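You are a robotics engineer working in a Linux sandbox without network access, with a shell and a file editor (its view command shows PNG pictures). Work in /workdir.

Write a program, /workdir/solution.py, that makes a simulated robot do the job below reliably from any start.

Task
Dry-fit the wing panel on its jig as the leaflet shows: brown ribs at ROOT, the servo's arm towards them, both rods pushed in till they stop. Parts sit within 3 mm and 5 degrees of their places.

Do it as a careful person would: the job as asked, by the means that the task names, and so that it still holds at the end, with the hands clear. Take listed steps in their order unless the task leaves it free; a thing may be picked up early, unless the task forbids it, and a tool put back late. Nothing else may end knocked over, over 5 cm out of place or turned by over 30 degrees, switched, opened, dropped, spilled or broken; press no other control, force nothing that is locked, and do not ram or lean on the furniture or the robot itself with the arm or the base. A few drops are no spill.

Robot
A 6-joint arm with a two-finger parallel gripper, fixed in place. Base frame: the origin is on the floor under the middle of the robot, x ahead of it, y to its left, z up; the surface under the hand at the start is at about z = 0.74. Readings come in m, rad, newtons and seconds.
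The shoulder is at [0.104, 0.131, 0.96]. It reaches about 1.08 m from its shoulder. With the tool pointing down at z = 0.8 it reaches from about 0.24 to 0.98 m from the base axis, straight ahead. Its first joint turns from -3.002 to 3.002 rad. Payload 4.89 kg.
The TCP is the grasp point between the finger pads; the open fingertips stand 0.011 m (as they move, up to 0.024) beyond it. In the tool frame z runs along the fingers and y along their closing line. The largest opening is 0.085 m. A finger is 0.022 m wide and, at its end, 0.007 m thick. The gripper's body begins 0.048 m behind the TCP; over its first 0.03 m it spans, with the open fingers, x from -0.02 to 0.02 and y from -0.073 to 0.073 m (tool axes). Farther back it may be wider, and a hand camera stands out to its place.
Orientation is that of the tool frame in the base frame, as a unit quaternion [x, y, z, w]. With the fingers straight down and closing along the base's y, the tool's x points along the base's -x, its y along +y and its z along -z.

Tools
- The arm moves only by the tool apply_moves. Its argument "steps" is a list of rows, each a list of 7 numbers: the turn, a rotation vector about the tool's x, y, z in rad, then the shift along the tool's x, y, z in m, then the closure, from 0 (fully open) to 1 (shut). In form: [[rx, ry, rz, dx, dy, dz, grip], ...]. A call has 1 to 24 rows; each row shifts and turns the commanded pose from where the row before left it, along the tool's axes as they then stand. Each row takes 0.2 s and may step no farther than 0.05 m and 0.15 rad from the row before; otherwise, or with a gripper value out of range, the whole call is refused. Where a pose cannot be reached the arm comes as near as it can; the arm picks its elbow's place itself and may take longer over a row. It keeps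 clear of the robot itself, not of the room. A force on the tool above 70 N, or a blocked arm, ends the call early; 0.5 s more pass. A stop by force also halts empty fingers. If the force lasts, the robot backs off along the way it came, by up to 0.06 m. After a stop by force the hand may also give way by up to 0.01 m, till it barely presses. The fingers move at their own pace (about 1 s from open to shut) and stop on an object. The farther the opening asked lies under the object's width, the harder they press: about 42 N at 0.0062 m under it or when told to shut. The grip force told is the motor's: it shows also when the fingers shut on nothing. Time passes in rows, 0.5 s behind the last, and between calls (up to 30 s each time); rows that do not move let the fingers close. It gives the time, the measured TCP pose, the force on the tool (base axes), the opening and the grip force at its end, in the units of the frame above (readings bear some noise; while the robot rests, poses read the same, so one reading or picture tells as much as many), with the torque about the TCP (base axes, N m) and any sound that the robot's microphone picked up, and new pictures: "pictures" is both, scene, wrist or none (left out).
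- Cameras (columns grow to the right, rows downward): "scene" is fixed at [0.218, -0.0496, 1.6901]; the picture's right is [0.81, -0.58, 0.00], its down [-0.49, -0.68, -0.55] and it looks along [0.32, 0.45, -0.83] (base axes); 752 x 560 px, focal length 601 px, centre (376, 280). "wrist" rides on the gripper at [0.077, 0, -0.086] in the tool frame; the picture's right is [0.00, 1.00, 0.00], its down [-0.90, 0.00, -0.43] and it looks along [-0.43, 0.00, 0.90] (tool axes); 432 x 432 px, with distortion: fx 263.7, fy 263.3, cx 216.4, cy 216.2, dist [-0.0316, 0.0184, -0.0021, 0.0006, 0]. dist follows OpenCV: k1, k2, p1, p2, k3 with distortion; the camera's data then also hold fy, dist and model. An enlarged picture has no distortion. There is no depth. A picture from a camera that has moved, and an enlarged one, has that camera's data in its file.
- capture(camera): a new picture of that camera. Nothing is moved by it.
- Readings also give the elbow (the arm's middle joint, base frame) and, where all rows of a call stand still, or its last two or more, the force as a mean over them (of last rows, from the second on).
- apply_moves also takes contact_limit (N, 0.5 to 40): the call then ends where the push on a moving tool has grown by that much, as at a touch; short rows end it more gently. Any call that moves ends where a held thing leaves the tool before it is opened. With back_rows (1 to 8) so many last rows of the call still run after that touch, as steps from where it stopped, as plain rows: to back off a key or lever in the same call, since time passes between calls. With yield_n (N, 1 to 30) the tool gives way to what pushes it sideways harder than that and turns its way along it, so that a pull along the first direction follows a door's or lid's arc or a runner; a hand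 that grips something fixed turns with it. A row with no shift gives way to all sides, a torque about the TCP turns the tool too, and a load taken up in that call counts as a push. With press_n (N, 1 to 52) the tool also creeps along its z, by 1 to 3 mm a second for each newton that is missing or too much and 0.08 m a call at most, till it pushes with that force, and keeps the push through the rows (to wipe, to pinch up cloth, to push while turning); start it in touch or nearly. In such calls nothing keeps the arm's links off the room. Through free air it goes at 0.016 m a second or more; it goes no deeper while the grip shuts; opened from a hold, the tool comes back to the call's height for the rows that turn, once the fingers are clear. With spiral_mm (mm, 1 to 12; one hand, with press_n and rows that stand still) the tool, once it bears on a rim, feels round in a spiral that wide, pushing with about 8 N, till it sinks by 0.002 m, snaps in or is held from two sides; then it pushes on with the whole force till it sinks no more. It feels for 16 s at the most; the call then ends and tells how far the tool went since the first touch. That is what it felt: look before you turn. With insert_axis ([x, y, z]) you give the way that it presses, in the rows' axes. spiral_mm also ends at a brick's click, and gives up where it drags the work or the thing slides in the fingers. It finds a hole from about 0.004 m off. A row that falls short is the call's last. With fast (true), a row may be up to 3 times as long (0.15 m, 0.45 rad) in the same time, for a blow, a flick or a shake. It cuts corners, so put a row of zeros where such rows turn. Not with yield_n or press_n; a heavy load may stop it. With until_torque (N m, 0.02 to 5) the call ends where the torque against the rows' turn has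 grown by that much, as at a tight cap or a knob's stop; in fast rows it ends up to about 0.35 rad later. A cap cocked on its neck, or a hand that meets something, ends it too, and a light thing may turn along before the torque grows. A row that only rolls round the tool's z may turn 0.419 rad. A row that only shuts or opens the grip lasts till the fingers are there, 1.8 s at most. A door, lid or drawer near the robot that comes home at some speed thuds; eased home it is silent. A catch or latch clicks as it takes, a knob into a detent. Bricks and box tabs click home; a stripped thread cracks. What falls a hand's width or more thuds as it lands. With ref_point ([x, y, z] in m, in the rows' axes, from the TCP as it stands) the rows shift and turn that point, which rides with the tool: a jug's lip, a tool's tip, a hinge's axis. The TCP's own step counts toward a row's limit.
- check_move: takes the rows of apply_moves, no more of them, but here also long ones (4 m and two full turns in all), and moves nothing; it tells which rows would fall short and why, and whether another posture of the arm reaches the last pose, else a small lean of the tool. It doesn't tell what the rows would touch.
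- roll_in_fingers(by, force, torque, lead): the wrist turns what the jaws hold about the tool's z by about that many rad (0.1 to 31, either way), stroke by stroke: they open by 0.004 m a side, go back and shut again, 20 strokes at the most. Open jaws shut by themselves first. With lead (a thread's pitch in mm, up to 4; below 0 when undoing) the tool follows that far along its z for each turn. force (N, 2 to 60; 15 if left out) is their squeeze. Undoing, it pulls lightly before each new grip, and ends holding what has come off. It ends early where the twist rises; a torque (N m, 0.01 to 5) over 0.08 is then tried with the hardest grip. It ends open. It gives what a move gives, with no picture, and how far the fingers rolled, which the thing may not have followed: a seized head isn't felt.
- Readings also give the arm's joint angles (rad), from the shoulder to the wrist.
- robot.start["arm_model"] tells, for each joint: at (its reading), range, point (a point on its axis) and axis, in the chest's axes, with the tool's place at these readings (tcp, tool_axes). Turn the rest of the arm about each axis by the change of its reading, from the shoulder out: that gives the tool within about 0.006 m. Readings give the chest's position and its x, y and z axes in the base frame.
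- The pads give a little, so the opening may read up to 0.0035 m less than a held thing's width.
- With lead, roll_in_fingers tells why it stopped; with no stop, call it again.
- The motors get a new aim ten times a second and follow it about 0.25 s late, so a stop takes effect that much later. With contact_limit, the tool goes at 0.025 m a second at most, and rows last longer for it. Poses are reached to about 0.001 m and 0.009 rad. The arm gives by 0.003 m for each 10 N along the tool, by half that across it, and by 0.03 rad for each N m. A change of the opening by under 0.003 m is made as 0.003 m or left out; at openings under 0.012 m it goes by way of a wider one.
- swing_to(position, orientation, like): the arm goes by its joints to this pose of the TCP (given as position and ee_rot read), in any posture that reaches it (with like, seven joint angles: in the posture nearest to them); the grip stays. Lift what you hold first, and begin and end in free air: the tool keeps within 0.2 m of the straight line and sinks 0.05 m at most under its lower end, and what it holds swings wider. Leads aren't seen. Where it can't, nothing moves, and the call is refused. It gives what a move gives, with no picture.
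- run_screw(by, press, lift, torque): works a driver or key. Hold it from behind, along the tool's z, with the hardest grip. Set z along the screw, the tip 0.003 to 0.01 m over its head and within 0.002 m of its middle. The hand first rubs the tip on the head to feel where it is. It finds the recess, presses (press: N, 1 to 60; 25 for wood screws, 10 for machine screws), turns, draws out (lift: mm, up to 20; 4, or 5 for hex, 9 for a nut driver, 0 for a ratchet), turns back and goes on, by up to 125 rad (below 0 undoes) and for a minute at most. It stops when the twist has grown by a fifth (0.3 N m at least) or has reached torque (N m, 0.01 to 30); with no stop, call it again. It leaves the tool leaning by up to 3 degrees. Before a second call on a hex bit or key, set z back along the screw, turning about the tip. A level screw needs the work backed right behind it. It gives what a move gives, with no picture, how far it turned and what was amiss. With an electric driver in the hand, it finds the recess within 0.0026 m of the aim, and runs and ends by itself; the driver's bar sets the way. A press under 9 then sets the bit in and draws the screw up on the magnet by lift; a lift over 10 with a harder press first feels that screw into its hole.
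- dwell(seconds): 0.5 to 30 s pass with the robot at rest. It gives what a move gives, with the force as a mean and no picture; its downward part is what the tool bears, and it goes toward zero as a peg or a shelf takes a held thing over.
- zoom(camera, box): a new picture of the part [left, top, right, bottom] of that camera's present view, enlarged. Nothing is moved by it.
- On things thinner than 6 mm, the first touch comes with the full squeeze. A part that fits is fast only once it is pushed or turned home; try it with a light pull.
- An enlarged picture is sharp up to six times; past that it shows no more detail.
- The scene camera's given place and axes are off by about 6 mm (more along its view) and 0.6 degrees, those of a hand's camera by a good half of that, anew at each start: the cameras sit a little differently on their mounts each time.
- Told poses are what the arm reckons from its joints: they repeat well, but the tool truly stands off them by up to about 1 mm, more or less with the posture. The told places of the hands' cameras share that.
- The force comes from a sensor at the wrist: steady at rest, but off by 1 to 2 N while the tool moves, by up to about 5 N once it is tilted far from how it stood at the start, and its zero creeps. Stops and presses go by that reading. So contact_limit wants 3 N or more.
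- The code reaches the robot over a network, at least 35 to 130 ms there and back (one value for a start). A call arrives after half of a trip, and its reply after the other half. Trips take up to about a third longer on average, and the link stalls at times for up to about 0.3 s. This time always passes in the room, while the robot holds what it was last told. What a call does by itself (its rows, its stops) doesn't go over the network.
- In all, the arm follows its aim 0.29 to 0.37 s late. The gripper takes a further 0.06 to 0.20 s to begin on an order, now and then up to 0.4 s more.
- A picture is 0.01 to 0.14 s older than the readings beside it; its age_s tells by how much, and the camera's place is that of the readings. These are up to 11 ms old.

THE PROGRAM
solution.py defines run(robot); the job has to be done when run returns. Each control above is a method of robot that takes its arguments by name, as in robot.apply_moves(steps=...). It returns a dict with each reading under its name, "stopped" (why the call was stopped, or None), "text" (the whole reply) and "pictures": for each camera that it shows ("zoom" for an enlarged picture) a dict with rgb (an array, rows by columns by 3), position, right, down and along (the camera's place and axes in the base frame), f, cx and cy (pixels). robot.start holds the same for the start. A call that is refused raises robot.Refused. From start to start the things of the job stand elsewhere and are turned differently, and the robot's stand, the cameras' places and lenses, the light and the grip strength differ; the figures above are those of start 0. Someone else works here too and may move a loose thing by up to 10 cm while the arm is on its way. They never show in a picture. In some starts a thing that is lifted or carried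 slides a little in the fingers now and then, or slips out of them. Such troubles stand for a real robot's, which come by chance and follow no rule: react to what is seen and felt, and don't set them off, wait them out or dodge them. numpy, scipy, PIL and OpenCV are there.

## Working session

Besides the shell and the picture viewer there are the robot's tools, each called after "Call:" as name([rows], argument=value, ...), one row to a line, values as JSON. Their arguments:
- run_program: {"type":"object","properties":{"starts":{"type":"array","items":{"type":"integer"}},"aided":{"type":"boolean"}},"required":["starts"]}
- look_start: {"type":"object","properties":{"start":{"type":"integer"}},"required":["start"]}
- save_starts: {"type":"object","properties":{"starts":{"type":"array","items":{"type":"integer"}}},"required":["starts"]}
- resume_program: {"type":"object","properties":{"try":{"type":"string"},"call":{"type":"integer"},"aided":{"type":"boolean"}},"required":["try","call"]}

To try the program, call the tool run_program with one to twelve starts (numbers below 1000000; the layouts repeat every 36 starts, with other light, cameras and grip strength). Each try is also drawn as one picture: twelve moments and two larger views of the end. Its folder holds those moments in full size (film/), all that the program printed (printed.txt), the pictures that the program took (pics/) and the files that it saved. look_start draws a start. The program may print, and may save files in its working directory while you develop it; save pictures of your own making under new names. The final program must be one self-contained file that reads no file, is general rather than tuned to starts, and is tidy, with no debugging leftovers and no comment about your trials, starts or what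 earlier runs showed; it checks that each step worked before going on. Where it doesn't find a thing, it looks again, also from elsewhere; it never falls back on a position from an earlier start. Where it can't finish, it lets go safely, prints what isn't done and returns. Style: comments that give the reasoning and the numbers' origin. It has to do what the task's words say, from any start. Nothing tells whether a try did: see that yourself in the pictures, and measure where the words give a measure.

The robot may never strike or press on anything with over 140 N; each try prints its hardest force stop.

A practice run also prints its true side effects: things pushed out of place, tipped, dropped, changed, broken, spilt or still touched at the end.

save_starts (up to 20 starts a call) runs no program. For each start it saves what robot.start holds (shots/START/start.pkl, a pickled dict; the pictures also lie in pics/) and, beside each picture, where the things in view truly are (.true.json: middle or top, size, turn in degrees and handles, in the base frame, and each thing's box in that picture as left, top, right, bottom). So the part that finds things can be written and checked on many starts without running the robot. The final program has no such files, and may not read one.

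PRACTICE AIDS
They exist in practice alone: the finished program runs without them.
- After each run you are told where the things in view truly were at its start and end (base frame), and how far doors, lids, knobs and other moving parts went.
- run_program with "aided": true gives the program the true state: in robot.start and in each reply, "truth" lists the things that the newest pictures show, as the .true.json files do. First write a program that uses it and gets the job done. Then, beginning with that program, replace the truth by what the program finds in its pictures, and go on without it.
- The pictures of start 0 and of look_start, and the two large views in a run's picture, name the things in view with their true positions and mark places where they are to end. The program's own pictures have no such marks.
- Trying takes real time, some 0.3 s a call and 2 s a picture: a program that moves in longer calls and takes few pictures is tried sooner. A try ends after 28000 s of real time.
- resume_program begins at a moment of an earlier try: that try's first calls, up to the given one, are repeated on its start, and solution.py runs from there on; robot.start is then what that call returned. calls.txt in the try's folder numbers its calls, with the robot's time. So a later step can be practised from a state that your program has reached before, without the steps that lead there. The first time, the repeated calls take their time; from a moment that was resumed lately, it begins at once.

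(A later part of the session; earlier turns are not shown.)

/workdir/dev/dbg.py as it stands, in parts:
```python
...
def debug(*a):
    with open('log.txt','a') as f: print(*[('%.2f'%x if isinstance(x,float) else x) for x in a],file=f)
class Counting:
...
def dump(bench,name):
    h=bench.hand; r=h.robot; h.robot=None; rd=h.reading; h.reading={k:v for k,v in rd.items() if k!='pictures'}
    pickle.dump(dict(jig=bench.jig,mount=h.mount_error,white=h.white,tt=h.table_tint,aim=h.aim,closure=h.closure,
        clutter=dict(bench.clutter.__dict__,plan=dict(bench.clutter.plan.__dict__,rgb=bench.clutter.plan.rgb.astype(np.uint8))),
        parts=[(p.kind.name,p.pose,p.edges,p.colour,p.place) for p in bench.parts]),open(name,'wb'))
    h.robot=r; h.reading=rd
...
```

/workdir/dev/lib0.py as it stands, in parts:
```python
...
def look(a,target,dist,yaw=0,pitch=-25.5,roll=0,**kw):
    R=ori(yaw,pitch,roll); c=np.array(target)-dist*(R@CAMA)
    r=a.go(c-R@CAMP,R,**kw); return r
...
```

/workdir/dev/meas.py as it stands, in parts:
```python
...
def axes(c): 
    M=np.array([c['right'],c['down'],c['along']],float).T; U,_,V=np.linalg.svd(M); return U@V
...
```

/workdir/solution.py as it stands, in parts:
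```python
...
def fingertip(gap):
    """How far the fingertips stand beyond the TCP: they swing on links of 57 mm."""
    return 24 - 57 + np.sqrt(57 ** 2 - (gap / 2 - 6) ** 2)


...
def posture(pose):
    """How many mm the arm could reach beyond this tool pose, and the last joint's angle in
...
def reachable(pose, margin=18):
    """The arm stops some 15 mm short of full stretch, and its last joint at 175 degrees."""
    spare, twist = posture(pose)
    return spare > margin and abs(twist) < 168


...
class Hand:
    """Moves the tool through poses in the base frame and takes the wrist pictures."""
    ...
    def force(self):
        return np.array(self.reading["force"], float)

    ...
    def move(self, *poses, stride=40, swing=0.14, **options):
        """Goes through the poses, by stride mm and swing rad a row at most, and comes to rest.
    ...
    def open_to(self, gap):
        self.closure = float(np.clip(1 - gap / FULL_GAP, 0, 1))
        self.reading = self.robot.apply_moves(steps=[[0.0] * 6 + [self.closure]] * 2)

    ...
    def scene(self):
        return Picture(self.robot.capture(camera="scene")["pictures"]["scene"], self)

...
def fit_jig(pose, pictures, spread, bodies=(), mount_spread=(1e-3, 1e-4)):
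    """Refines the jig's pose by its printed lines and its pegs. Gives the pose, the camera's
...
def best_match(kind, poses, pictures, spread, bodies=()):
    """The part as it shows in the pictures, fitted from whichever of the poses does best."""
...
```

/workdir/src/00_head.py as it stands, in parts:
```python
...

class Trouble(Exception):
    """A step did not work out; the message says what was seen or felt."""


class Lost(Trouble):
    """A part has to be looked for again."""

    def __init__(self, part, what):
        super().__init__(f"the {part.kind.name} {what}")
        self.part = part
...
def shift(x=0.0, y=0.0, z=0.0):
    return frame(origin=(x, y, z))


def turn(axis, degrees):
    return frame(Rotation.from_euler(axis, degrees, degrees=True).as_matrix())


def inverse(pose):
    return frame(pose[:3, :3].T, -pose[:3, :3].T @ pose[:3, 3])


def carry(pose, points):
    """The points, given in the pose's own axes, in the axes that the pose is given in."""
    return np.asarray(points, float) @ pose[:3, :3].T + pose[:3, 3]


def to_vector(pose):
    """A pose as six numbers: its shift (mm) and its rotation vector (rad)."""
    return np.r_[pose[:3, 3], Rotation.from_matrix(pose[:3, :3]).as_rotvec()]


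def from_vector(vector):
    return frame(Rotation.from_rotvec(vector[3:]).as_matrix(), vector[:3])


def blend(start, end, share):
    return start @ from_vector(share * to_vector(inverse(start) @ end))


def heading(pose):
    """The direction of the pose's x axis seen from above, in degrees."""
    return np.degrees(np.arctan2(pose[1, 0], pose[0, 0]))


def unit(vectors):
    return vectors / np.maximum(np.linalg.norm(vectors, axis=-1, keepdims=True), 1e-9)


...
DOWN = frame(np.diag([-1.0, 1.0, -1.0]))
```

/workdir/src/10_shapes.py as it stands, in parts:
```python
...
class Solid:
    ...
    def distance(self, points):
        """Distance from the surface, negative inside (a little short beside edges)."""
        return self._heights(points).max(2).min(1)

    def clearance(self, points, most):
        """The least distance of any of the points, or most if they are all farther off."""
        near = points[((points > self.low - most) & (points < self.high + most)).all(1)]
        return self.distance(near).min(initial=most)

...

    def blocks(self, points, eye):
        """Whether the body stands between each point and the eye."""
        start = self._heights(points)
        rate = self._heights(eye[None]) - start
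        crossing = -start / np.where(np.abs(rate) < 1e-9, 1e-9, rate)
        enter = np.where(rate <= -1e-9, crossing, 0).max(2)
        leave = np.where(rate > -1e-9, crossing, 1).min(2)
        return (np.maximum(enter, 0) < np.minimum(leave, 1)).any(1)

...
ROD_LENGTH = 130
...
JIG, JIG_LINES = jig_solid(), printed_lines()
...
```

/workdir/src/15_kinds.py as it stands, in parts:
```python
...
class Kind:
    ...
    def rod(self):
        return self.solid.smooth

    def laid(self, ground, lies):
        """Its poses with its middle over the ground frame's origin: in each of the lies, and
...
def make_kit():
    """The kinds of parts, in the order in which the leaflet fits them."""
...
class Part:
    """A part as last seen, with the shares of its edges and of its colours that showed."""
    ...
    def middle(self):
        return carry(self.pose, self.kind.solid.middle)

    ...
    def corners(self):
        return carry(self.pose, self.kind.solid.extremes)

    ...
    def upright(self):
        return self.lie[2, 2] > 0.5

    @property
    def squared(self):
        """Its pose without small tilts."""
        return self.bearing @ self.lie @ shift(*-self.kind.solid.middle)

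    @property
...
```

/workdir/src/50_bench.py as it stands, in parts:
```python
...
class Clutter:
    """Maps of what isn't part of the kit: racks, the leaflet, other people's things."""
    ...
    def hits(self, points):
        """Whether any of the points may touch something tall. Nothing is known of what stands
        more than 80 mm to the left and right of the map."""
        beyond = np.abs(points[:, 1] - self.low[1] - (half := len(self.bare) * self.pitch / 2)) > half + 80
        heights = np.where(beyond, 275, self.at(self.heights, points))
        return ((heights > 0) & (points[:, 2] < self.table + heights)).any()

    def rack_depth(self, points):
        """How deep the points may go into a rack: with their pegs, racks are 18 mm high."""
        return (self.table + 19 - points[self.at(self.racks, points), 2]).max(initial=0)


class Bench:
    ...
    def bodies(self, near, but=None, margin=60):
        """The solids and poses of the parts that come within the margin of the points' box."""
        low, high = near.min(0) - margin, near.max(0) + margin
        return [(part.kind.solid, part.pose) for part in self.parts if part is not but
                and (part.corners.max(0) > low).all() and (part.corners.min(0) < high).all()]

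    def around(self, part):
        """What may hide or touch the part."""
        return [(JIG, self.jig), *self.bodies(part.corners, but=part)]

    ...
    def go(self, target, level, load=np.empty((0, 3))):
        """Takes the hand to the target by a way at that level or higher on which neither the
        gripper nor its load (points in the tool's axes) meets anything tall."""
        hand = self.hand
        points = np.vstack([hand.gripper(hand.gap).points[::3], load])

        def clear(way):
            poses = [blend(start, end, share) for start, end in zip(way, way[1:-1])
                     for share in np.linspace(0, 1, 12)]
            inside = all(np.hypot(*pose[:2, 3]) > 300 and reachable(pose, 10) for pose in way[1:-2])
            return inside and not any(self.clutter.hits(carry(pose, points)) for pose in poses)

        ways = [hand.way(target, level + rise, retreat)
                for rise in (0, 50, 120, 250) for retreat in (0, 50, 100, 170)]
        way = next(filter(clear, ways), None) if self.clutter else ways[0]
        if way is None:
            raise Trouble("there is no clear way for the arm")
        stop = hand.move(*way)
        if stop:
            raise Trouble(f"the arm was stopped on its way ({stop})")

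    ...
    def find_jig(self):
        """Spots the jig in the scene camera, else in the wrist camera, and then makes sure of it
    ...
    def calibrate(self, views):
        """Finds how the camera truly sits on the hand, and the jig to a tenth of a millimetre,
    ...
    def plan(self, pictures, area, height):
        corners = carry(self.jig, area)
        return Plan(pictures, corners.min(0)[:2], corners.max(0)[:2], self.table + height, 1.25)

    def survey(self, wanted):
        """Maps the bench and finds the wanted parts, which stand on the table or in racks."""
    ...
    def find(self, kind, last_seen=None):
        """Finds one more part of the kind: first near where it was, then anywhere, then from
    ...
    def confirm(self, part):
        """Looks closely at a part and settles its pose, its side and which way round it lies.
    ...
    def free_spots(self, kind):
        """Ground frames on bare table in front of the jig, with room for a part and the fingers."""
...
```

```bash
cd /workdir; python3 - <<'E'
s=open('src/15_kinds.py').read()
s=s.replace('''        """Its pose without small tilts."""
        return self.bearing @ self.lie @ shift(*-self.kind.solid.middle)
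''','''        """Its pose without tilts of under 12 degrees, which the fingers' pads take out anyway."""
        pose = self.bearing @ self.lie @ shift(*-self.kind.solid.middle)
        return pose if pose[:3, 2] @ self.pose[:3, 2] > np.cos(np.radians(12)) else self.pose
''')
s=s.replace("        return self.lie[2, 2] > 0.5\n","        return self.pose[2, 2] > 0.9\n")
open('src/15_kinds.py','w').write(s)
s=open('src/10_shapes.py').read()
s=s.replace('''    def blocks(self''','''    def centroid(self):
        grid = np.random.default_rng(0).uniform(self.low, self.high, (4000, 3))
        return grid[self.distance(grid) < 0].mean(0)

    def blocks(self''')
open('src/10_shapes.py','w').write(s)
s=open('src/00_head.py').read()
a=s.index('class Trouble'); b=s.index('# -----')
s=s[:a]+'''class Trouble(Exception):
    """The job can't go on; the message says what was seen or felt."""


class Mishap(Trouble):
    """A step did not work out, but is worth another try."""


'''+s[b:]
open('src/00_head.py','w').write(s)
s=open('src/50_bench.py').read()
s=s.replace('raise Trouble("there is no clear','raise Mishap("there is no clear').replace('raise Trouble(f"the arm was stopped','raise Mishap(f"the arm was stopped')
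open('src/50_bench.py','w').write(s)
E
cat > src/60_grip.py <<'E'
# ---------------------------------------------------------------------------------------------
# Choosing a grip
# ---------------------------------------------------------------------------------------------

@dataclass
class Grip:
    tool: np.ndarray                # the tool's pose in the part's axes while it holds it
    approach: np.ndarray            # the same before the fingers close, when it may lean sideways
    width: float
    cost: float
    balanced: bool                  # whether it is upright and over the part's centre of weight
    opening: float = None
    goal: np.ndarray = None

    @property
    def release(self):
        """The opening that lets the part go. Under 12 mm the fingers would open wider first."""
        return max(self.width + 5, 13)


def grips_on(part):
    """Every way to hold the part from above as it lies, the more natural the cheaper."""
    kind, solid = part.kind, part.kind.solid
    bearing = inverse(part.squared) @ part.bearing
    points = carry(inverse(bearing), solid.points)
    centre = carry(inverse(bearing), solid.centroid())[0]
    landmarks = points[np.abs(solid.tangents[:, 0]) < 0.7, 0]
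    for station in np.add(kind.stations, bearing[0, 0] * -solid.middle[0]):
        between = points[np.abs(points[:, 0] - station) < 11]
        bottom, top = between[:, 2].min(), between[:, 2].max()
        depths = kind.depths if part.upright else (min(top - bottom - 0.8, 20), (top - bottom) / 2)
        for (rank, depth), flip, pitch, side in itertools.product(
                enumerate(depths), (0, 180), (0, -12, 12, -25, 25, -35, 35, -42, 42), (0, -5, 5, -9, 9)):
            held = between[between[:, 2] > top - depth - 1, 1]
            tips = bearing @ shift(station, (held.min() + held.max()) / 2, top - depth)
            tool = turn("y", pitch) @ turn("z", flip) @ DOWN @ shift(z=-fingertip(np.ptp(held)))
            # The camera sees some 100 mm along the part on its own side, and needs a notch or an
            # end there. It sees less where it leans down towards the part.
            ahead = (landmarks - station) * (1 if flip else -1)
            blind = not ((ahead > -20) & (ahead < 95)).any()
            low_camera = (pitch < 0) == (flip == 0)
            cost = abs(station - centre) / 25 + rank + abs(pitch) / (6 if low_camera else 10) + abs(side) / 2
            yield Grip(tips @ tool, tips @ turn("x", side) @ tool, np.ptp(held), cost + 5 * blind,
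                       balanced=abs(station - centre) < 4.5 and not (pitch or side or rank))


def crowding(bench, part, pose, gap):
    """A cost for the gripper at this pose: infinite if it would touch the table, the jig, a part
    or something tall, and growing as it comes near them or goes into a rack."""
    gripper = bench.hand.gripper(gap)
    points, back = carry(pose, gripper.points), inverse(pose)
    if points[:, 2].min() < bench.table - 0.6 or bench.clutter.hits(points):
        return np.inf
    room = 3.0
    for solid, place in [(JIG, bench.jig), *bench.bodies(points[points[:, 2] < pose[2, 3] + 50], but=part)]:
        room = min(solid.clearance(carry(inverse(place), points), room),
                   gripper.clearance(carry(back @ place, solid.points), room))
        if room < 0.4:
            return np.inf
    return 1.5 * (3 - room) + 0.4 * bench.clutter.rack_depth(points)


def choose_grip(bench, part, goals=(), balanced=False):
    """The cheapest grip that is clear and in reach both where the part lies and at one of the
    goals (poses of the part; none means anywhere). None if there is no such grip."""
    lying, best = part.squared, None
    for grip in sorted(grips_on(part), key=lambda grip: grip.cost):
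        if best and grip.cost >= best.cost:
            break
        pose = lying @ grip.approach
        if (balanced and not grip.balanced) or not (reachable(pose) and reachable(shift(z=50) @ pose)):
            continue
        grip.cost += abs(posture(pose)[1]) / 200
        cost, grip.opening = min((crowding(bench, part, pose, gap) + (grip.width + 12 - gap) / 4, gap)
                                 for gap in (grip.width + 12, grip.release))
        if np.isfinite(cost) and goals:
            costs = [crowding(bench, part, goal @ grip.tool, grip.release) + abs(posture(goal @ grip.tool)[1]) / 200
                     if reachable(shift(z=70) @ goal @ grip.tool) else np.inf for goal in goals]
            cost, grip.goal = cost + min(costs), goals[np.argmin(costs)]
        grip.cost += cost
        if grip.cost < (best.cost if best else np.inf):
            best = grip
    return best


E
cat > src/70_job.py <<'E'
# ---------------------------------------------------------------------------------------------
# The job
# ---------------------------------------------------------------------------------------------

ROD_START = 96      # a rod's nose stands 8 mm before the first rib when it is this far out
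ROD_LEFT = 27       # the fingers stand 4 mm before the jig's end stops when it is this far out


class Job:
    def __init__(self, robot):
        self.hand = Hand(robot)
        self.bench = Bench(self.hand)
        self.kit = make_kit()
        self.part = self.grip = None    # what the hand holds, and how
        self.held = None                # that part's pose in the tool's axes, as last seen

    # Taking and carrying ---------------------------------------------------------------------

    def take(self, part, grip):
        hand, bench, kind = self.hand, self.bench, part.kind
        debug("plan", to_vector(part.squared @ grip.approach @ inverse(DOWN)) * [1, 1, 1, 57, 57, 57], grip.cost, grip.opening, grip.width)
        hand.open_to(grip.opening)
        # A last look from just above, in case someone has moved it meanwhile.
        bench.go(shift(z=45) @ part.squared @ grip.approach, bench.table + 110)
        match = best_match(kind, [part.pose], [hand.picture()], (0.5, 0.7, 0.4, 1, 0.2, 0.3), bench.around(part))
        debug("hover", to_vector(inverse(part.pose) @ match.pose) * [1, 1, 1, 57, 57, 57])
        if match.edges < 0.12 or match.colour < 0.25:
            raise Mishap(f"the {kind.name} is no longer where it was")
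        part.pose = match.pose
        pose = part.squared @ grip.approach
        over = part.corners[:, 2].max() + 10 + fingertip(grip.opening) - pose[2, 3]
        stop = (hand.move(shift(z=min(over, 45)) @ pose, stride=5, contact_limit=5)
                or hand.move(pose, stride=1.5, contact_limit=4))
        if stop and hand.pose[2, 3] > pose[2, 3] + 1.5:
            raise Mishap(f"the fingers met something on their way down to the {kind.name}")
        if hand.force[2] > 3:
            hand.move(shift(z=1) @ hand.aim)
        picture = hand.picture()
        hand.open_to(0)
        debug("grip", stop and "stop", hand.gap, grip.width, hand.reading["grip_force"], hand.force, (picture.hand - pose)[:3, 3])
        # The pads centre the part and square it up; its length, height and slope stay as they were.
        off = to_vector(inverse(pose) @ picture.hand)
        self.part, self.grip = part, grip
        self.held = inverse(grip.tool @ from_vector(off * (1, 0, 1, 0, 1, 0)))
        self.check_hold()
        if hand.move(shift(z=20) @ hand.aim, stride=3, contact_limit=10):
            self.check_hold()
            self.let_go()
            raise Mishap(f"the {kind.name} is stuck")

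    def check_hold(self):
        """The pads give by up to 3.5 mm, but shut fingers read under 1 mm."""
        hand, part = self.hand, self.part
        part.pose = hand.pose @ self.held
        if hand.gap < max(self.grip.width - 4, 1.5):
            part.edges = 0
            self.part = None
            raise Mishap(f"the {part.kind.name} is not between the fingers")

    def carry_to(self, pose):
        """Takes the held part to the pose, 24 mm over the tip plate, which is the highest part."""
        hand, solid = self.hand, self.part.kind.solid
        target = pose @ inverse(self.held)
        load = carry(self.held, solid.points[::3])
        hanging = max(-(load @ tool[2, :3]).min() for tool in (hand.aim, target))
        try:
            self.bench.go(target, self.bench.jig[2, 3] + 60 + hanging, load)
        finally:
            self.check_hold()

    def sight(self):
        """Measures how the part sits in the fingers. Gives the picture."""
        hand, part, kind = self.hand, self.part, self.part.kind
        self.check_hold()
        picture = hand.picture()
        pose = picture.hand @ self.held
        match = best_match(kind, [pose], [picture], (0.6, 0.2, 0.3, 0.3, 0.3, 0.2))
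        wide = best_match(kind, [pose], [picture], (5, 0.2, 3, 0.3, 3, 0.2))
        debug("held", *[x for m in (match, wide) for x in (to_vector(inverse(pose) @ m.pose) * [1, 1, 1, 57, 57, 57], m.edges)])
        if wide.edges > 1.15 * match.edges:
            debug("SLID")
            match = wide
        part.pose, self.held = match.pose, inverse(picture.hand) @ match.pose
        return picture

    def offsets(self, goal):
        """How the held part stands off the goal (a pose in the jig's axes): the move in the base
        frame that would take it there, and how far its corners are off along the jig's axes."""
        picture, bench, solid = self.sight(), self.bench, self.part.kind.solid
        # The arm's reckoning is off by up to 1 mm, so the jig is fitted anew in the same picture.
        jig, score = fit_jig(bench.jig, [picture], (0.25, 0.04), bench.bodies(carry(bench.jig, JIG.extremes)))
        misses = carry(inverse(jig), self.part.corners) - carry(goal, solid.extremes)
        debug("   jig", to_vector(inverse(bench.jig) @ jig)[:3], score, "miss", misses.mean(0), np.ptp(misses, axis=0) / 2)
        return jig @ goal @ inverse(self.part.pose), misses

    def line_up(self, goal, leeway, retreat):
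        """Brings the held part to within leeway of the goal. The arm ignores shifts under 1 mm
        and turns under half a degree, so it goes away (by retreat) and comes back. Each turn
        lands up to 0.3 degrees off, so the tool isn't turned again once its heading is good."""
        hand = self.hand
        for attempt in range(8):
            correction, misses = self.offsets(goal)
            allowed = np.multiply(leeway, 1 + attempt / 8)
            if (np.abs(misses) < allowed).all():
                return
            target = blend(hand.aim, correction @ hand.aim, 1 if attempt == 0 else 0.8)
            away = retreat @ target @ turn("z", 1.5)
            if (np.ptp(misses, axis=0) < 1.3 * allowed).all():
                target = shift(*-0.8 * self.bench.jig[:3, :3] @ misses.mean(0)) @ hand.aim
                away = retreat @ target
            hand.move(away, target, stride=6)

    def let_go(self):
        hand = self.hand
        self.part.pose = hand.pose @ self.held
        hand.open_to(self.grip.release)
        self.part = None
        hand.move(shift(z=45) @ hand.aim, stride=8)

    # Laying a part ready ---------------------------------------------------------------------

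    def parking(self, lie):
        """A pose on bare table that the hand can give the held part."""
        kind = self.part.kind
        for ground in self.bench.free_spots(kind):
            poses = [pose for way in (0, 180) for pose in kind.laid(ground @ turn("z", way), [lie])[:1]
                     if reachable(pose @ inverse(self.held))]
            if poses:
                return min(poses, key=lambda pose: abs(posture(pose @ inverse(self.held))[1]))
        raise Trouble(f"there is no bare table on which to lay the {kind.name}")

    def park(self, lie):
        """Lowers the held part onto bare table until it, or the fingertips, touch."""
        self.carry_to(shift(z=12) @ self.parking(lie))
        self.hand.move(shift(z=-18) @ self.hand.aim, stride=1, contact_limit=4)
        self.check_hold()

    def stand_up(self):
        """Rights a thin part that is held flat, by its edges. The hand tips up until the part
        stands on its foot on the lower pad and leans by 24 degrees: more than it takes to topple
        a spar (16), and less than it takes to slide. The fingers open a little, it falls towards
        the palm, and they shut on its faces."""
        hand, bench, solid = self.hand, self.bench, self.part.kind.solid
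        # The wrist hangs 250 mm under the TCP when the hand is tipped up.
        spot = np.r_[560 * unit(bench.jig[:2, 3]), bench.table + 310]
        outward = shift(*spot) @ turn("z", np.degrees(np.arctan2(spot[1], spot[0])))
        rolled = DOWN @ turn("z", 90 if self.held[1, 2] > 0 else -90)
        self.carry_to(outward @ rolled @ self.held)
        stop = hand.move(outward @ turn("y", -114) @ rolled)
        self.check_hold()
        if not stop:
            hand.open_to(self.grip.width + 4)
            hand.open_to(0)
            hand.picture()
        debug("topple", stop, hand.gap)
        toppled = hand.gap < solid.size[1] + 2
        if toppled:
            station = carry(inverse(self.held), (0, 0, 0))[0]
            foot = shift(z=fingertip(solid.size[1]) - 3.2)
            self.held = foot @ turn("z", 180 * (self.held[0, 0] > 0)) @ inverse(DOWN) @ shift(-station)
            self.grip.width = solid.size[1]
        hand.move(outward @ rolled)
        self.check_hold()
        self.park(self.part.lie)
        if toppled:
            # Its foot is 3 mm inside the fingertips: it drops that far, and is squared up again.
            hand.open_to(self.grip.release)
            hand.open_to(0)
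        self.let_go()

    def lay_ready(self, part):
        """Takes one step towards having the part upright, with room for the fingers."""
        thin = part.kind.solid.size[1] < 5 and abs(part.pose[2, 1]) > 0.98
        grip = choose_grip(self.bench, part, balanced=True) if thin else None
        if grip:
            self.take(part, grip)
            self.stand_up()
            return
        grip, lie = choose_grip(self.bench, part), part.lie
        if grip is None:
            raise Mishap(f"there is no room for the fingers round the {part.kind.name}")
        self.take(part, grip)
        self.park(lie)
        self.let_go()

    # Fitting ---------------------------------------------------------------------------------

    def set_down(self, place):
        """Lowers the held part into its place. Where it lands on a rim, it is lifted and tried
        again a little to one side."""
        hand, bench, kind = self.hand, self.bench, self.part.kind
        over = shift(z=kind.entry + 2.5) @ place
        self.carry_to(bench.jig @ over)
        for x, y in ((0, 0), (0, 0), (0, 0.5), (0, -0.5), (0.5, 0), (-0.5, 0), (0, 0)):
            self.line_up(shift(x, y) @ over, (0.35, 0.35, 1.5), shift(2, 2, 5))
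            start = hand.aim
            stop = hand.move(shift(z=-kind.entry - 5) @ start, stride=1, contact_limit=4)
            debug("down", stop and stop[:40], hand.force, hand.reading["wrist_torque"])
            if self.offsets(place)[1][:, 2].max() < 1.7:
                self.let_go()
                return
            hand.move(shift(z=(start - hand.aim)[2, 3]) @ hand.aim, stride=5)
        raise Mishap(f"the {kind.name} will not go into its place")

    def thread(self, place):
        """Threads the held rod through the brown ribs as far as the fingers can follow."""
        hand, bench, part = self.hand, self.bench, self.part
        forward, before = bench.jig[:3, 1], shift(y=-ROD_START) @ place
        self.carry_to(bench.jig @ before)
        for x, z in ((0, 0), (0, 0), (0, 1.2), (0, -1.2), (1, 0), (-1, 0), (0, 2.5), (0, -2.5)):
            self.line_up(shift(x, 0, z) @ before, (0.45, 1.5, 0.6), shift(*-5 * forward + (2, 0, 2)))
            start = hand.aim
            stop = hand.move(shift(*(ROD_START - ROD_LEFT) * forward) @ start, stride=1.5, contact_limit=6)
            gone = (hand.pose - start)[:3, 3] @ forward
            debug("thread", stop and stop[:40], hand.force, gone)
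            self.sight()
            if carry(inverse(bench.jig), part.middle)[1] > place[1, 3] - ROD_LEFT - 8:
                self.let_go()
                return
            hand.move(shift(*-gone * forward) @ hand.aim, stride=4)
        raise Mishap(f"the {part.kind.name} will not go through the holes")

    def push_home(self, rod, place):
        """Pushes the rod's tail with the side of the shut fingers until it stops."""
        hand, bench = self.hand, self.bench
        forward = bench.jig[:3, 1]
        x, home, z = carry(place, rod.kind.solid.middle)
        left = home - carry(inverse(bench.jig), rod.middle)[1]
        # The fingers are 22 mm wide, and start 8 mm behind the tail.
        tips = bench.jig @ shift(x, home - left - ROD_LENGTH / 2 - 19, z - 5)
        behind = min([tips @ turn("z", way) @ DOWN @ shift(z=-fingertip(0)) for way in (-90, 90)],
                     key=lambda pose: abs(posture(pose)[1] - posture(hand.aim)[1]))
        hand.open_to(0)
        bench.go(shift(z=20) @ behind, behind[2, 3] + 60)
        if hand.move(behind, stride=2, contact_limit=4):
            raise Mishap(f"the fingers met something behind the {rod.kind.name}")
        stop = hand.move(shift(*(left + 13) * forward) @ behind, stride=1, contact_limit=5)
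        debug("push", stop and stop[:40], hand.force, carry(inverse(bench.jig), hand.pose[:3, 3]))
        rod.pose = bench.jig @ place
        back = shift(*-8 * forward) @ hand.aim
        hand.move(back, shift(z=45) @ back, stride=10)

    def misfit(self, part, place):
        """How far the part's ends are off their places along the jig's axes, at most."""
        kind = part.kind
        pose = inverse(self.bench.jig) @ part.pose
        ends = kind.solid.middle + np.outer((-0.5, 0.5), (kind.solid.size[0], 0, 0))
        if not kind.rod and pose[2, 2] < np.cos(np.radians(8)):
            return np.full(3, np.inf)
        return min((np.abs(carry(pose, way) - carry(place, ends)).max(0)
                    for way in [ends, ends[::-1]][:1 + kind.symmetric]), key=max)

    def advance(self, part, place):
        """Takes the next step that brings the part to its place."""
        bench, kind = self.bench, part.kind
        if kind.rod and (self.misfit(part, place) < (3, 60, 4)).all():
            self.push_home(part, place)
            return
        places = [place, place @ turn("z", 180)] if kind.symmetric else [place]
        goals = [bench.jig @ shift(y=-ROD_LEFT * kind.rod) @ way for way in places]
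        grip = choose_grip(bench, part, goals) if part.upright else None
        if grip is None:
            self.lay_ready(part)
            return
        place = places[[goal is grip.goal for goal in goals].index(True)]
        self.take(part, grip)
        if kind.rod:
            self.thread(place)
            self.push_home(part, place)
        else:
            self.set_down(place)

    def fetch(self, kind, part):
        """The part (or else the handiest loose one of its kind), as a close look now shows it."""
        bench = self.bench
        loose = [other for other in bench.parts if other.kind is kind and other.place is None]
        if part is None and loose:
            part = min(loose, key=lambda other: (not other.upright, np.linalg.norm(other.middle - bench.jig[:3, 3])))
        if part is None:
            return bench.find(kind)
        if part.edges and bench.confirm(part):
            return part
        if part in bench.parts:
            bench.parts.remove(part)
        return bench.find(kind, part.middle)

    def free_hand(self):
        """After a mishap: lays down what is held, and rises clear."""
        hand = self.hand
        try:
            if self.part:
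                self.check_hold()
                self.park(self.part.lie)
        except Trouble:
            pass
        if self.part:
            self.let_go()
        hand.move(shift(z=max(self.bench.table + 110 - hand.aim[2, 3], 0)) @ hand.aim, stride=15)

    def fit(self, kind, place, part=None):
        """Works on a part until a close look shows it in its place."""
        for _ in range(12):
            try:
                part = self.fetch(kind, part)
                debug("seen", part.middle, to_vector(part.pose)[3:] * 57.3, "misfit", self.misfit(part, place))
                # The task allows 3 mm; the rest is kept for the error of the look.
                if self.misfit(part, place).max() < 2.2:
                    part.place = place
                    return
                self.advance(part, place)
            except Mishap as mishap:
                print(f"Trying again: {mishap}.")
                debug("MISHAP", mishap)
                self.free_hand()
        raise Trouble(f"the {kind.name} could not be fitted")
E
cat > dev/t_run.py <<'E'
def restore(job,name):
    d=pickle.load(open(name,'rb')); b=job.bench; h=job.hand; K={k.name:k for k in job.kit}
    b.jig=d['jig']; h.mount_error=d['mount']; h.white=d['white']; h.table_tint=d['tt']; h.aim=d['aim']; h.closure=d['closure']
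    b.clutter=Clutter.__new__(Clutter); b.clutter.__dict__=d['clutter']
    b.parts=[Part(K[a[0]],*a[1:]) for a in d['parts']]
def run(robot):
    robot=Counting(robot); t0=time.time(); job=Job(robot); b=job.bench
    if robot.start['time_s']>0:
        name=open('/workdir/dev/resume.txt').read().strip(); restore(job,name); robot.n=int(name.split('/s')[-1][:-4])
    else:
        b.calibrate(b.find_jig()); b.survey([k for k in job.kit for _ in k.places])
        for p in b.parts: debug('FOUND',p.kind.name,p.middle,heading(p.pose),p.upright,p.edges,p.colour)
    for kind in job.kit:
        for place in kind.places[sum(p.kind is kind and p.place is not None for p in b.parts):]:
            debug('=====',kind.name,robot.n,time.time()-t0); dump(b,'s%d.pkl'%robot.n)
            try: job.fit(kind,place)
            except Trouble as t:
                debug('TROUBLE',t); print(t); job.hand.picture(); job.hand.scene(); return
    job.hand.open_to(85); b.go(b.jig@shift(-60,0,300)@DOWN,0); job.hand.picture()
E
python3 - <<'E'
s=open('/workdir/dev/dbg.py').read()
s=s.replace("clutter=dict(bench.clutter.__dict__,plan=dict(bench.clutter.plan.__dict__,rgb=bench.clutter.plan.rgb.astype(np.uint8))),","clutter=dict(bench.clutter.__dict__,heights=bench.clutter.heights.astype(np.int16)),")
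open('/workdir/dev/dbg.py','w').write(s)
E
dev/build.sh dev/dbg.py dev/t_run.py; python3 -m pyflakes solution.py 2>&1 | head; cat dev/off.py | head -40
```

```text
python3.13: No module named pyflakes
import sys,json,glob,pickle,time; sys.path.insert(0,'/workdir')
import solution
from solution import *
from PIL import Image,ImageDraw
class FakeRobot:
    start={'ee_rot':[0,1,0,0],'position':[.6,0,1],'finger_gap':.0852}
def load(f,hand,gap=None):
    d=json.load(open(f[:-4]+'.json')); d['rgb']=np.array(Image.open(f).convert('RGB'))
    p=Picture(d,hand); p.file=f
    if gap is not None: p.gap=gap
    return p
NAMES={'root rib':'brown rib','wing joiner rod':'black rod','locating rod':'steel rod'}
KIT={k.name:k for k in make_kit()}
def truth(s):
    out=[]
    for t in json.load(open(glob.glob(f'/workdir/shots/{s%36}/pics/*scene*.true.json')[0]))['things']:
        k=KIT[NAMES.get(t['name'],t['name'])]; yaw=t['yaw']
        if 'rib' in k.name or 'plate' in k.name: yaw+=90
        if 'trailing' in k.name: yaw+=180
        out.append((k,shift(*np.array(t['centre'])*1000)@turn('z',yaw)@turn('x',-90 if t['tilt']>60 else 0)@shift(*-k.solid.middle),t))
    return out
def draw(p,items,scale=2,crop=None):
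    im=Image.fromarray(np.clip(p.rgb,0,255).astype(np.uint8)).resize((p.rgb.shape[1]*scale,p.rgb.shape[0]*scale),Image.BICUBIC); d=ImageDraw.Draw(im)
    for solid,pose,col in items:
        w=carry(pose,solid.points); eye=carry(inverse(pose),p.camera[:3,3])
        w=w[~solid.blocks(solid.points,eye)]
        for u,v in (p.project(w)+.5)*scale-.5: d.point((round(u),round(v)),fill=col)
    return im
def montage(ims,cols,out='/tmp/m1.png'):
    w=max(i.width for i in ims);h=max(i.height for i in ims)
    M=Image.new('RGB',(w*cols,h*((len(ims)+cols-1)//cols)))
    for k,im in enumerate(ims): M.paste(im,(k%cols*w,k//cols*h))
    M.save(out)
np.set_printoptions(precision=2,suppress=True,linewidth=170)
solution.debug=lambda *a: None
```

Call:
run_program(starts=[43,42])

```text
start 43: the program ran to its end; ended at 772 s after 512 calls; force stops 0; side effects: none; picture: runs/018_start43/film.png
truly, at the start (base frame, m): tip plate middle [0.569, 0.622, 0.766], turned -90.0 degrees; pale rib middle [0.569, 0.767, 0.762], turned -90.0 degrees; pale rib middle [0.569, 0.738, 0.762], turned -90.0 degrees; pale rib middle [0.569, 0.68, 0.762], turned -90.0 degrees; pale rib middle [0.569, 0.651, 0.762], turned -90.0 degrees; pale rib middle [0.569, 0.564, 0.762], turned -90.0 degrees; root rib middle [0.569, 0.709, 0.762], turned -90.0 degrees; root rib middle [0.569, 0.593, 0.762], turned -90.0 degrees; slotted spar middle [0.583, 0.119, 0.756], turned 2.0 degrees; slotted spar middle [0.589, -0.111, 0.747], turned -12.0 degrees; leading edge strip middle [0.644, 0.036, 0.76], turned 0.0 degrees; trailing edge strip middle [0.644, 0.005, 0.758], turned 0.0 degrees; top spar middle [0.644, -0.026, 0.755], turned 0.0 degrees; top spar middle [0.644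, -0.057, 0.755], turned 0.0 degrees; wing joiner rod middle [0.717, 0.225, 0.764], turned -90.0 degrees; locating rod middle [0.751, 0.225, 0.763], turned -90.0 degrees
truly, at the end (base frame, m): slotted spar middle [0.543, 0.33, 0.765], turned 90.0 degrees; slotted spar middle [0.603, 0.331, 0.765], turned 90.0 degrees; leading edge strip middle [0.498, 0.33, 0.766], turned -90.0 degrees; trailing edge strip middle [0.652, 0.33, 0.764], turned -90.0 degrees; top spar middle [0.644, -0.026, 0.755], turned 0.0 degrees; top spar middle [0.644, -0.057, 0.755], turned 0.0 degrees; wing joiner rod middle [0.717, 0.225, 0.764], turned -90.0 degrees; locating rod middle [0.751, 0.225, 0.763], turned -90.0 degrees; servo mount middle [0.739, 0.376, 0.752], turned -90.0 degrees; wing leaflet middle [0.888, 0.39, 0.873], turned -90.0 degrees
Trying again: the servo tray is not between the fingers.
Trying again: the fingers met something on their way down to the servo tray.
Trying again: the fingers met something on their way down to the servo tray.
Trying again: the fingers met something on their way down to the servo tray.
Trying again: the fingers met something on their way down to the servo tray.
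Trying again: the fingers met something on their way down to the servo tray.
Trying again: the fingers met something on their way down to the servo tray.
Trying again: the fingers met something on their way down to the servo tray.
Trying again: the fingers met something on their way down to the servo tray.
Trying again: the fingers met something on their way down to the servo tray.
Trying again: the fingers met something on their way down to the servo tray.
Trying again: the fingers met something on their way down to the servo tray.
the servo tray could not be fitted

start 42: the program ran to its end; ended at 414 s after 305 calls; force stops 0; side effects: none; picture: runs/018_start42/film.png
truly, at the start (base frame, m): tip plate middle [0.569, 0.672, 0.766], turned -90.0 degrees; pale rib middle [0.569, 0.817, 0.762], turned -90.0 degrees; pale rib middle [0.569, 0.788, 0.762], turned -90.0 degrees; pale rib middle [0.569, 0.73, 0.762], turned -90.0 degrees; pale rib middle [0.569, 0.701, 0.762], turned -90.0 degrees; pale rib middle [0.569, 0.614, 0.762], turned -90.0 degrees; root rib middle [0.569, 0.759, 0.762], turned -90.0 degrees; root rib middle [0.569, 0.643, 0.762], turned -90.0 degrees; slotted spar middle [0.644, 0.172, 0.747], turned 1.0 degrees; slotted spar middle [0.64, 0.129, 0.759], turned -1.0 degrees; leading edge strip middle [0.644, 0.086, 0.76], turned 0.0 degrees; trailing edge strip middle [0.644, 0.055, 0.758], turned 0.0 degrees; top spar middle [0.644, 0.024, 0.755], turned 0.0 degrees; top spar middle [0.799, -0.033, 0.743], turned 2.0 degrees; wing joiner rod middle [0.717, 0.275, 0.764], turned -90.0 degrees; locating rod middle [0.751, 0.275, 0.763], turned -90.0 degrees
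truly, at the end (base frame, m): tip plate middle [0.569, 0.672, 0.766], turned -90.0 degrees; pale rib middle [0.569, 0.73, 0.762], turned -90.0 degrees; pale rib middle [0.569, 0.701, 0.762], turned -90.0 degrees; pale rib middle [0.569, 0.614, 0.762], turned -90.0 degrees; root rib middle [0.569, 0.759, 0.762], turned -90.0 degrees; root rib middle [0.569, 0.643, 0.762], turned -90.0 degrees; slotted spar middle [0.543, 0.38, 0.765], turned 90.0 degrees; slotted spar middle [0.603, 0.381, 0.765], turned 90.0 degrees; leading edge strip middle [0.498, 0.38, 0.766], turned -90.0 degrees; trailing edge strip middle [0.652, 0.38, 0.764], turned -90.0 degrees; top spar middle [0.644, 0.024, 0.755], turned 0.0 degrees; top spar middle [0.799, -0.033, 0.743], turned 2.0 degrees; wing joiner rod middle [0.721, 0.275, 0.767], turned -85.0 degrees; locating rod middle [0.751, 0.275, 0.763], turned -90.0 degrees; servo mount middle [0.725, 0.353, 0.744], turned -85.0 degrees; flat wing servo middle [0.709, 0.572, 0.753], turned -169.0 degrees
Trying again: the servo tray is not between the fingers.
Trying again: the servo tray is no longer where it was.
Trying again: the servo tray is not between the fingers.
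Trying again: there is no room for the fingers round the servo tray.
Trying again: there is no room for the fingers round the servo tray.
Trying again: there is no room for the fingers round the servo tray.
Trying again: there is no room for the fingers round the servo tray.
Trying again: there is no room for the fingers round the servo tray.
Trying again: there is no room for the fingers round the servo tray.
Trying again: there is no room for the fingers round the servo tray.
Trying again: there is no room for the fingers round the servo tray.
Trying again: there is no room for the fingers round the servo tray.
the servo tray could not be fitted
```

```bash
cd /workdir; f=runs/018_start43; sed -n '/===== servo tray/,$p' $f/log.txt | grep -v '^match\|^bar' | head -24 | cut -c1-180; echo; sed -n '/===== slotted/,/===== lead/p' runs/018_start42/log.txt | grep -v '^match\|^bar' | cut -c1-150 | head -40
```

```text
===== servo tray 319 312.51
seen [737.03 400.41 751.48] [-179.67   -0.35    0.61] misfit [inf inf inf]
plan [737.03 400.41 776.72   0.     0.     0.22] 0.11 43.03 31.03
hover [ 0.25  0.03 -0.04 -0.   -0.02  0.01]
grip None 0.00 31.03 33.70 [-1.6  0.3  7.1] [ 0.12 -0.06 -0.09]
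MISHAP the servo tray is not between the fingers
try [737.44 378.6  742.95] 0.21 0.868772
seen [737.32 379.01 745.97] [-156.67   -0.65    2.27] misfit [inf inf inf]
plan [737.34 377.92 764.82  -0.    -0.     0.78] 0.10 41.69 29.69
hover [ 0.2  -0.62  0.08  0.27  0.    0.06]
MISHAP the fingers met something on their way down to the servo tray
seen [736.91 380.28 743.11] [-168.26   -3.28    3.33] misfit [inf inf inf]
plan [736.91 380.28 768.35   0.     0.     2.43] 0.09 43.03 31.03
hover [-0.02  0.03  0.01  0.03  0.    0.04]
MISHAP the fingers met something on their way down to the servo tray
seen [736.69 380.69 742.48] [-170.8    -4.93    5.69] misfit [inf inf inf]
plan [736.69 380.69 767.71   0.     0.     3.57] 0.09 43.03 31.03
hover [ 0.05 -0.05 -0.03 -0.04  0.01  0.01]
MISHAP the fingers met something on their way down to the servo tray
try [737.71 378.54 742.79] 0.22 0.88457257
seen [737.31 378.81 745.96] [-156.81   -0.96    3.01] misfit [inf inf inf]
plan [737.33 377.73 764.77   0.    -0.     1.1 ] 0.10 41.71 29.71
hover [ 0.09  0.41 -0.07  0.21 -0.01 -0.05]
MISHAP the fingers met something on their way down to the servo tray

===== slotted spar 55 61.56
seen [643.42 171.96 746.82] [0.17 0.18 0.8 ] misfit [264.62 369.8   18.35]
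plan [643.42 171.96 767.7    0.     0.     0.79] 0.41 16.03 4.03
hover [ 0.15 -0.06  0.02  0.05 -0.01 -0.06]
grip None 4.10 4.03 33.60 [-0.2  0.   0.2] [ 0.25 -0.18  0.11]
held [-0.06 -0.14 -0.    0.03 -0.01  0.02] 0.47 [-0.13 -0.13  0.13  0.03 -0.2   0.03] 0.47
   jig [ 0.05 -0.03 -0.05] 0.93 miss [-0.41 -0.56 -0.68] [0.29 0.02 0.29]
held [-0.04  0.01 -0.01 -0.   -0.01  0.  ] 0.48 [ 0.09  0.01 -0.18 -0.   -0.42  0.  ] 0.48
   jig [ 0.06 -0.14 -0.01] 0.94 miss [ 0.1  -0.03 -0.16] [0.25 0.02 0.33]
down stopped in row 14: the force on the tool [0.2 0.2 1.7] [-0.3, 0.04, -0.02]
held [-0.02  0.01 -0.    0.   -0.01  0.  ] 0.45 [-0.05  0.01  0.08 -0.   -0.19  0.  ] 0.45
   jig [ 0.12 -0.08 -0.02] 0.94 miss [ 0.16  0.01 -0.07] [0.21 0.03 0.55]
seen [542.76 379.55 764.72] [ 0.52  0.48 90.09] misfit [0.27 0.18 0.26]
===== slotted spar 85 103.23
seen [639.99 128.35 759.25] [  0.27   0.19 179.21] misfit [201.12 412.99   5.91]
plan [639.99 128.35 780.13   0.     0.    -0.8 ] 0.41 16.03 4.03
hover [ 0.06 -0.04 -0.07  0.   -0.   -0.05]
grip None 4.10 4.03 33.80 [0.2 0.  0.2] [ 0.27 -0.1  -1.24]
held [ 0.05  0.03 -0.01 -0.01  0.01  0.05] 0.48 [ 0.47  0.04  0.38 -0.01  0.62  0.05] 0.48
   jig [ 0.21 -0.16  0.16] 0.87 miss [ 0.65  0.03 -0.62] [0.43 0.03 0.5 ]
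held [ 0.07  0.1  -0.01 -0.02 -0.    0.01] 0.50 [ 0.9   0.1   0.3  -0.03 -0.61  0.  ] 0.52
   jig [ 0.06 -0.19  0.17] 0.94 miss [-0.31 -0.08 -0.12] [0.07 0.02 0.47]
down stopped in row 13: the force on the tool [ 0.1 -0.3  1.1] [0.12, -0.03, -0.01]
held [ 0.02 -0.   -0.    0.   -0.   -0.01] 0.39 [ 0.82  0.    0.24 -0.   -0.59 -0.01] 0.40
   jig [ 0.04 -0.14  0.24] 0.93 miss [-0.09  0.17  1.15] [0.09 0.   0.03]
seen [602.61 380.28 764.79] [ -0.25   0.23 -89.91] misfit [0.13 0.48 0.19]
===== leading edge strip 114 133.61
```

```bash
cd /workdir; f=runs/018_start43; sed -n '/=====/,/===== servo tray/p' $f/log.txt | grep -v '^match\|^bar\|^held' | cut -c1-110 | awk '/=====/{n++} n>=3' | head -60; grep -A3 "===== servo tray" $f/log.txt runs/018_start42/log.txt | cut -c1-150; grep -h "MISHAP\|^grip" runs/018_start42/log.txt | head -9| cut -c1-100
```

```text
===== leading edge strip 117 129.86
seen [642.72  36.93 759.56] [-0.56  0.21  0.22] misfit [309.4  457.47   6.19]
plan [642.72  36.92 777.07   0.     0.     0.22] 2.84 26.03 14.03
hover [ 0.04 -0.19 -0.21 -0.43  0.01 -0.01]
grip stop 14.10 14.03 42.90 [0.1 0.4 0.7] [ 0.39 -0.28  0.39]
   jig [ 0.07  0.46 -0.16] 0.41 miss [-0.63 -0.62 -0.14] [0.14 0.01 0.18]
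   jig [ 0.    0.6  -0.18] 0.39 miss [ 0.43  0.31 -0.32] [0.15 0.02 0.19]
   jig [ 0.    0.59 -0.22] 0.39 miss [-0.05  0.04  0.1 ] [0.2  0.02 0.17]
down stopped in row 14: the force on the tool [-0.1  0.6  1.1] [-0.09, -0.09, -0.02]
   jig [ 0.    0.51 -0.14] 0.88 miss [-0.13 -0.18  0.77] [0.07 0.03 0.49]
seen [496.08 329.8  765.13] [ -0.28   0.21 -89.74] misfit [0.48 0.06 0.46]
===== trailing edge strip 148 157.42
seen [642.68   6.12 757.45] [  -0.34    7.09 -179.65] misfit [173.23 488.31   6.16]
plan [642.68   6.12 777.71   0.     0.     0.23] 2.13 25.03 13.03
hover [ 0.02  0.1  -0.08  0.25 -0.01 -0.07]
grip None 12.90 13.03 42.80 [-0.5  0.1  1.2] [ 0.65 -0.84 -0.31]
   jig [0.26 0.11 0.05] 0.42 miss [-1.31 -0.37 -0.63] [0.45 0.02 0.05]
   jig [-0.    0.08  0.04] 0.68 miss [ 0.06 -0.3  -0.4 ] [0.59 0.07 1.18]
   jig [-0.    0.17  0.  ] 0.68 miss [0.49 0.13 0.17] [0.84 0.03 0.04]
   jig [-0.    0.23 -0.01] 0.59 miss [-0.01  0.09  0.06] [1.03 0.07 0.63]
   jig [-0.    0.15  0.06] 0.65 miss [-0.07  0.19  0.41] [0.79 0.03 0.11]
   jig [-0.    0.24  0.06] 0.62 miss [-0.25  0.01 -0.11] [0.36 0.02 0.09]
   jig [-0.    0.21  0.03] 0.63 miss [0.05 0.32 0.39] [0.36 0.02 0.09]
down stopped in row 12: the force on the tool [-0.6  0.9  0.9] [-0.17, -0.11, -0.01]
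   jig [ 0.   -0.02  0.06] 0.68 miss [0.41 0.12 0.73] [0.19 0.02 0.51]
seen [650.8  330.28 762.03] [ 125.83 -125.53   -3.52] misfit [inf inf inf]
plan [650.8  330.28 786.02   0.     0.    89.67] 1.50 25.03 13.03
hover [0.17 0.43 0.06 0.3  0.02 0.02]
grip None 12.90 13.03 42.70 [2.  0.5 1. ] [-0.14 -0.46  0.59]
seen [406.99 330.07 745.52] [ 1.46  1.66 90.25] misfit [243.98   0.58  17.81]
plan [406.99 330.07 765.78   0.     0.    89.79] 2.20 25.03 13.03
hover [-0.12 -0.07 -0.02 -0.35  0.01 -0.02]
grip None 12.90 13.03 42.40 [-0.9  1.   1.3] [ 0.19 -0.05 -0.36]
   jig [-0.   -0.27  0.06] 0.86 miss [ 0.16 -0.28 -0.29] [0.31 0.02 0.27]
   jig [-0.   -0.26  0.07] 0.85 miss [-0.3   0.3   0.06] [0.24 0.02 0.25]
   jig [-0.   -0.24  0.06] 0.85 miss [-0.27  0.08  0.14] [0.21 0.02 0.22]
   jig [-0.   -0.3   0.03] 0.87 miss [-0.04 -0.15 -0.07] [0.18 0.01 0.19]
down stopped in row 13: the force on the tool [0.  1.6 1.7] [-0.31, -0.03, -0.06]
   jig [-0.   -0.24  0.06] 0.88 miss [ 0.21 -0.35  0.81] [0.02 0.01 0.39]
seen [650.64 330.12 762.36] [ 126.05 -125.51   -3.3 ] misfit [inf inf inf]
plan [650.64 330.12 786.36   0.     0.    89.78] 1.50 25.03 13.03
hover [0.02 0.13 0.13 0.32 0.01 0.05]
grip None 13.30 13.03 43.30 [0.8 1.4 1.3] [-0.06 -0.08 -0.25]
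seen [407.87 329.64 745.52] [ 1.81  1.99 90.54] misfit [243.94   0.14  17.88]
plan [407.87 329.64 765.79   0.     0.    90.08] 2.20 25.03 13.03
hover [-0.14  0.09 -0.06  0.02  0.02 -0.03]
grip None 12.90 13.03 42.70 [-0.9  0.7  2.1] [-0.46  0.29  0.3 ]
   jig [-0.   -0.16  0.05] 0.85 miss [ 0.41 -0.15  0.02] [0.62 0.04 0.46]
   jig [ 0.   -0.1   0.17] 0.70 miss [-0.92 -0.11  0.17] [0.63 0.05 0.67]
   jig [-0.   -0.16  0.06] 0.84 miss [ 0.48 -0.41 -0.01] [0.02 0.03 0.69]
   jig [-0.   -0.04  0.1 ] 0.84 miss [-0.41  0.27  0.33] [0.03 0.03 0.72]
down stopped in row 13: the force on the tool [-0.7  1.   1. ] [-0.14, -0.14, -0.01]
   jig [-0.   -0.18  0.13] 0.86 miss [0.04 0.35 0.61] [0.08 0.02 0.37]
seen [650.68 331.15 765.06] [ 125.06 -124.42   -2.82] misfit [inf inf inf]
plan [650.68 331.55 784.09  -0.96   0.95  89.86] 0.50 25.03 13.03
hover [-0.17  0.15  0.12  0.54 -0.02  0.12]
grip None 12.90 13.03 42.90 [0.  1.1 1.3] [-0.46 -0.11 -0.13]
seen [407.82 328.83 745.52] [ 1.26  1.41 90.31] misfit [243.31   0.66  17.92]
plan [407.82 328.83 765.78   0.     0.    89.84] 2.20 25.03 13.03
hover [-0.15 -0.13 -0.02 -0.29  0.03 -0.04]
runs/018_start43/log.txt:===== servo tray 319 312.51
runs/018_start43/log.txt-match servo tray 0.48/0.97 0.54/0.97
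runs/018_start43/log.txt-match servo tray 0.54/0.97
runs/018_start43/log.txt-seen [737.03 400.41 751.48] [-179.67   -0.35    0.61] misfit [inf inf inf]
--
runs/018_start42/log.txt:===== servo tray 183 196.80
runs/018_start42/log.txt-match servo tray 0.50/0.96 0.56/0.95
runs/018_start42/log.txt-match servo tray 0.56/0.95
runs/018_start42/log.txt-seen [738.53 450.01 752.53] [-179.66   -0.16    0.39] misfit [inf inf inf]
grip None 4.10 4.03 33.60 [-0.2  0.   0.2] [ 0.25 -0.18  0.11]
grip None 4.10 4.03 33.80 [0.2 0.  0.2] [ 0.27 -0.1  -1.24]
grip None 13.90 14.03 36.60 [0.1 1.  0.6] [-0.12 -0.66  1.39]
grip None 13.30 13.03 36.60 [-0.1  0.3  0.5] [ 0.16 -0.82 -0.51]
grip None 0.00 31.03 27.20 [-0.5  0.8  5.9] [ 0.64 -1.35  0.13]
MISHAP the servo tray is not between the fingers
MISHAP the servo tray is no longer where it was
grip None 0.00 31.03 26.60 [-0.3  0.7  3.8] [ 0.5  -1.09  0.15]
MISHAP the servo tray is not between the fingers
```

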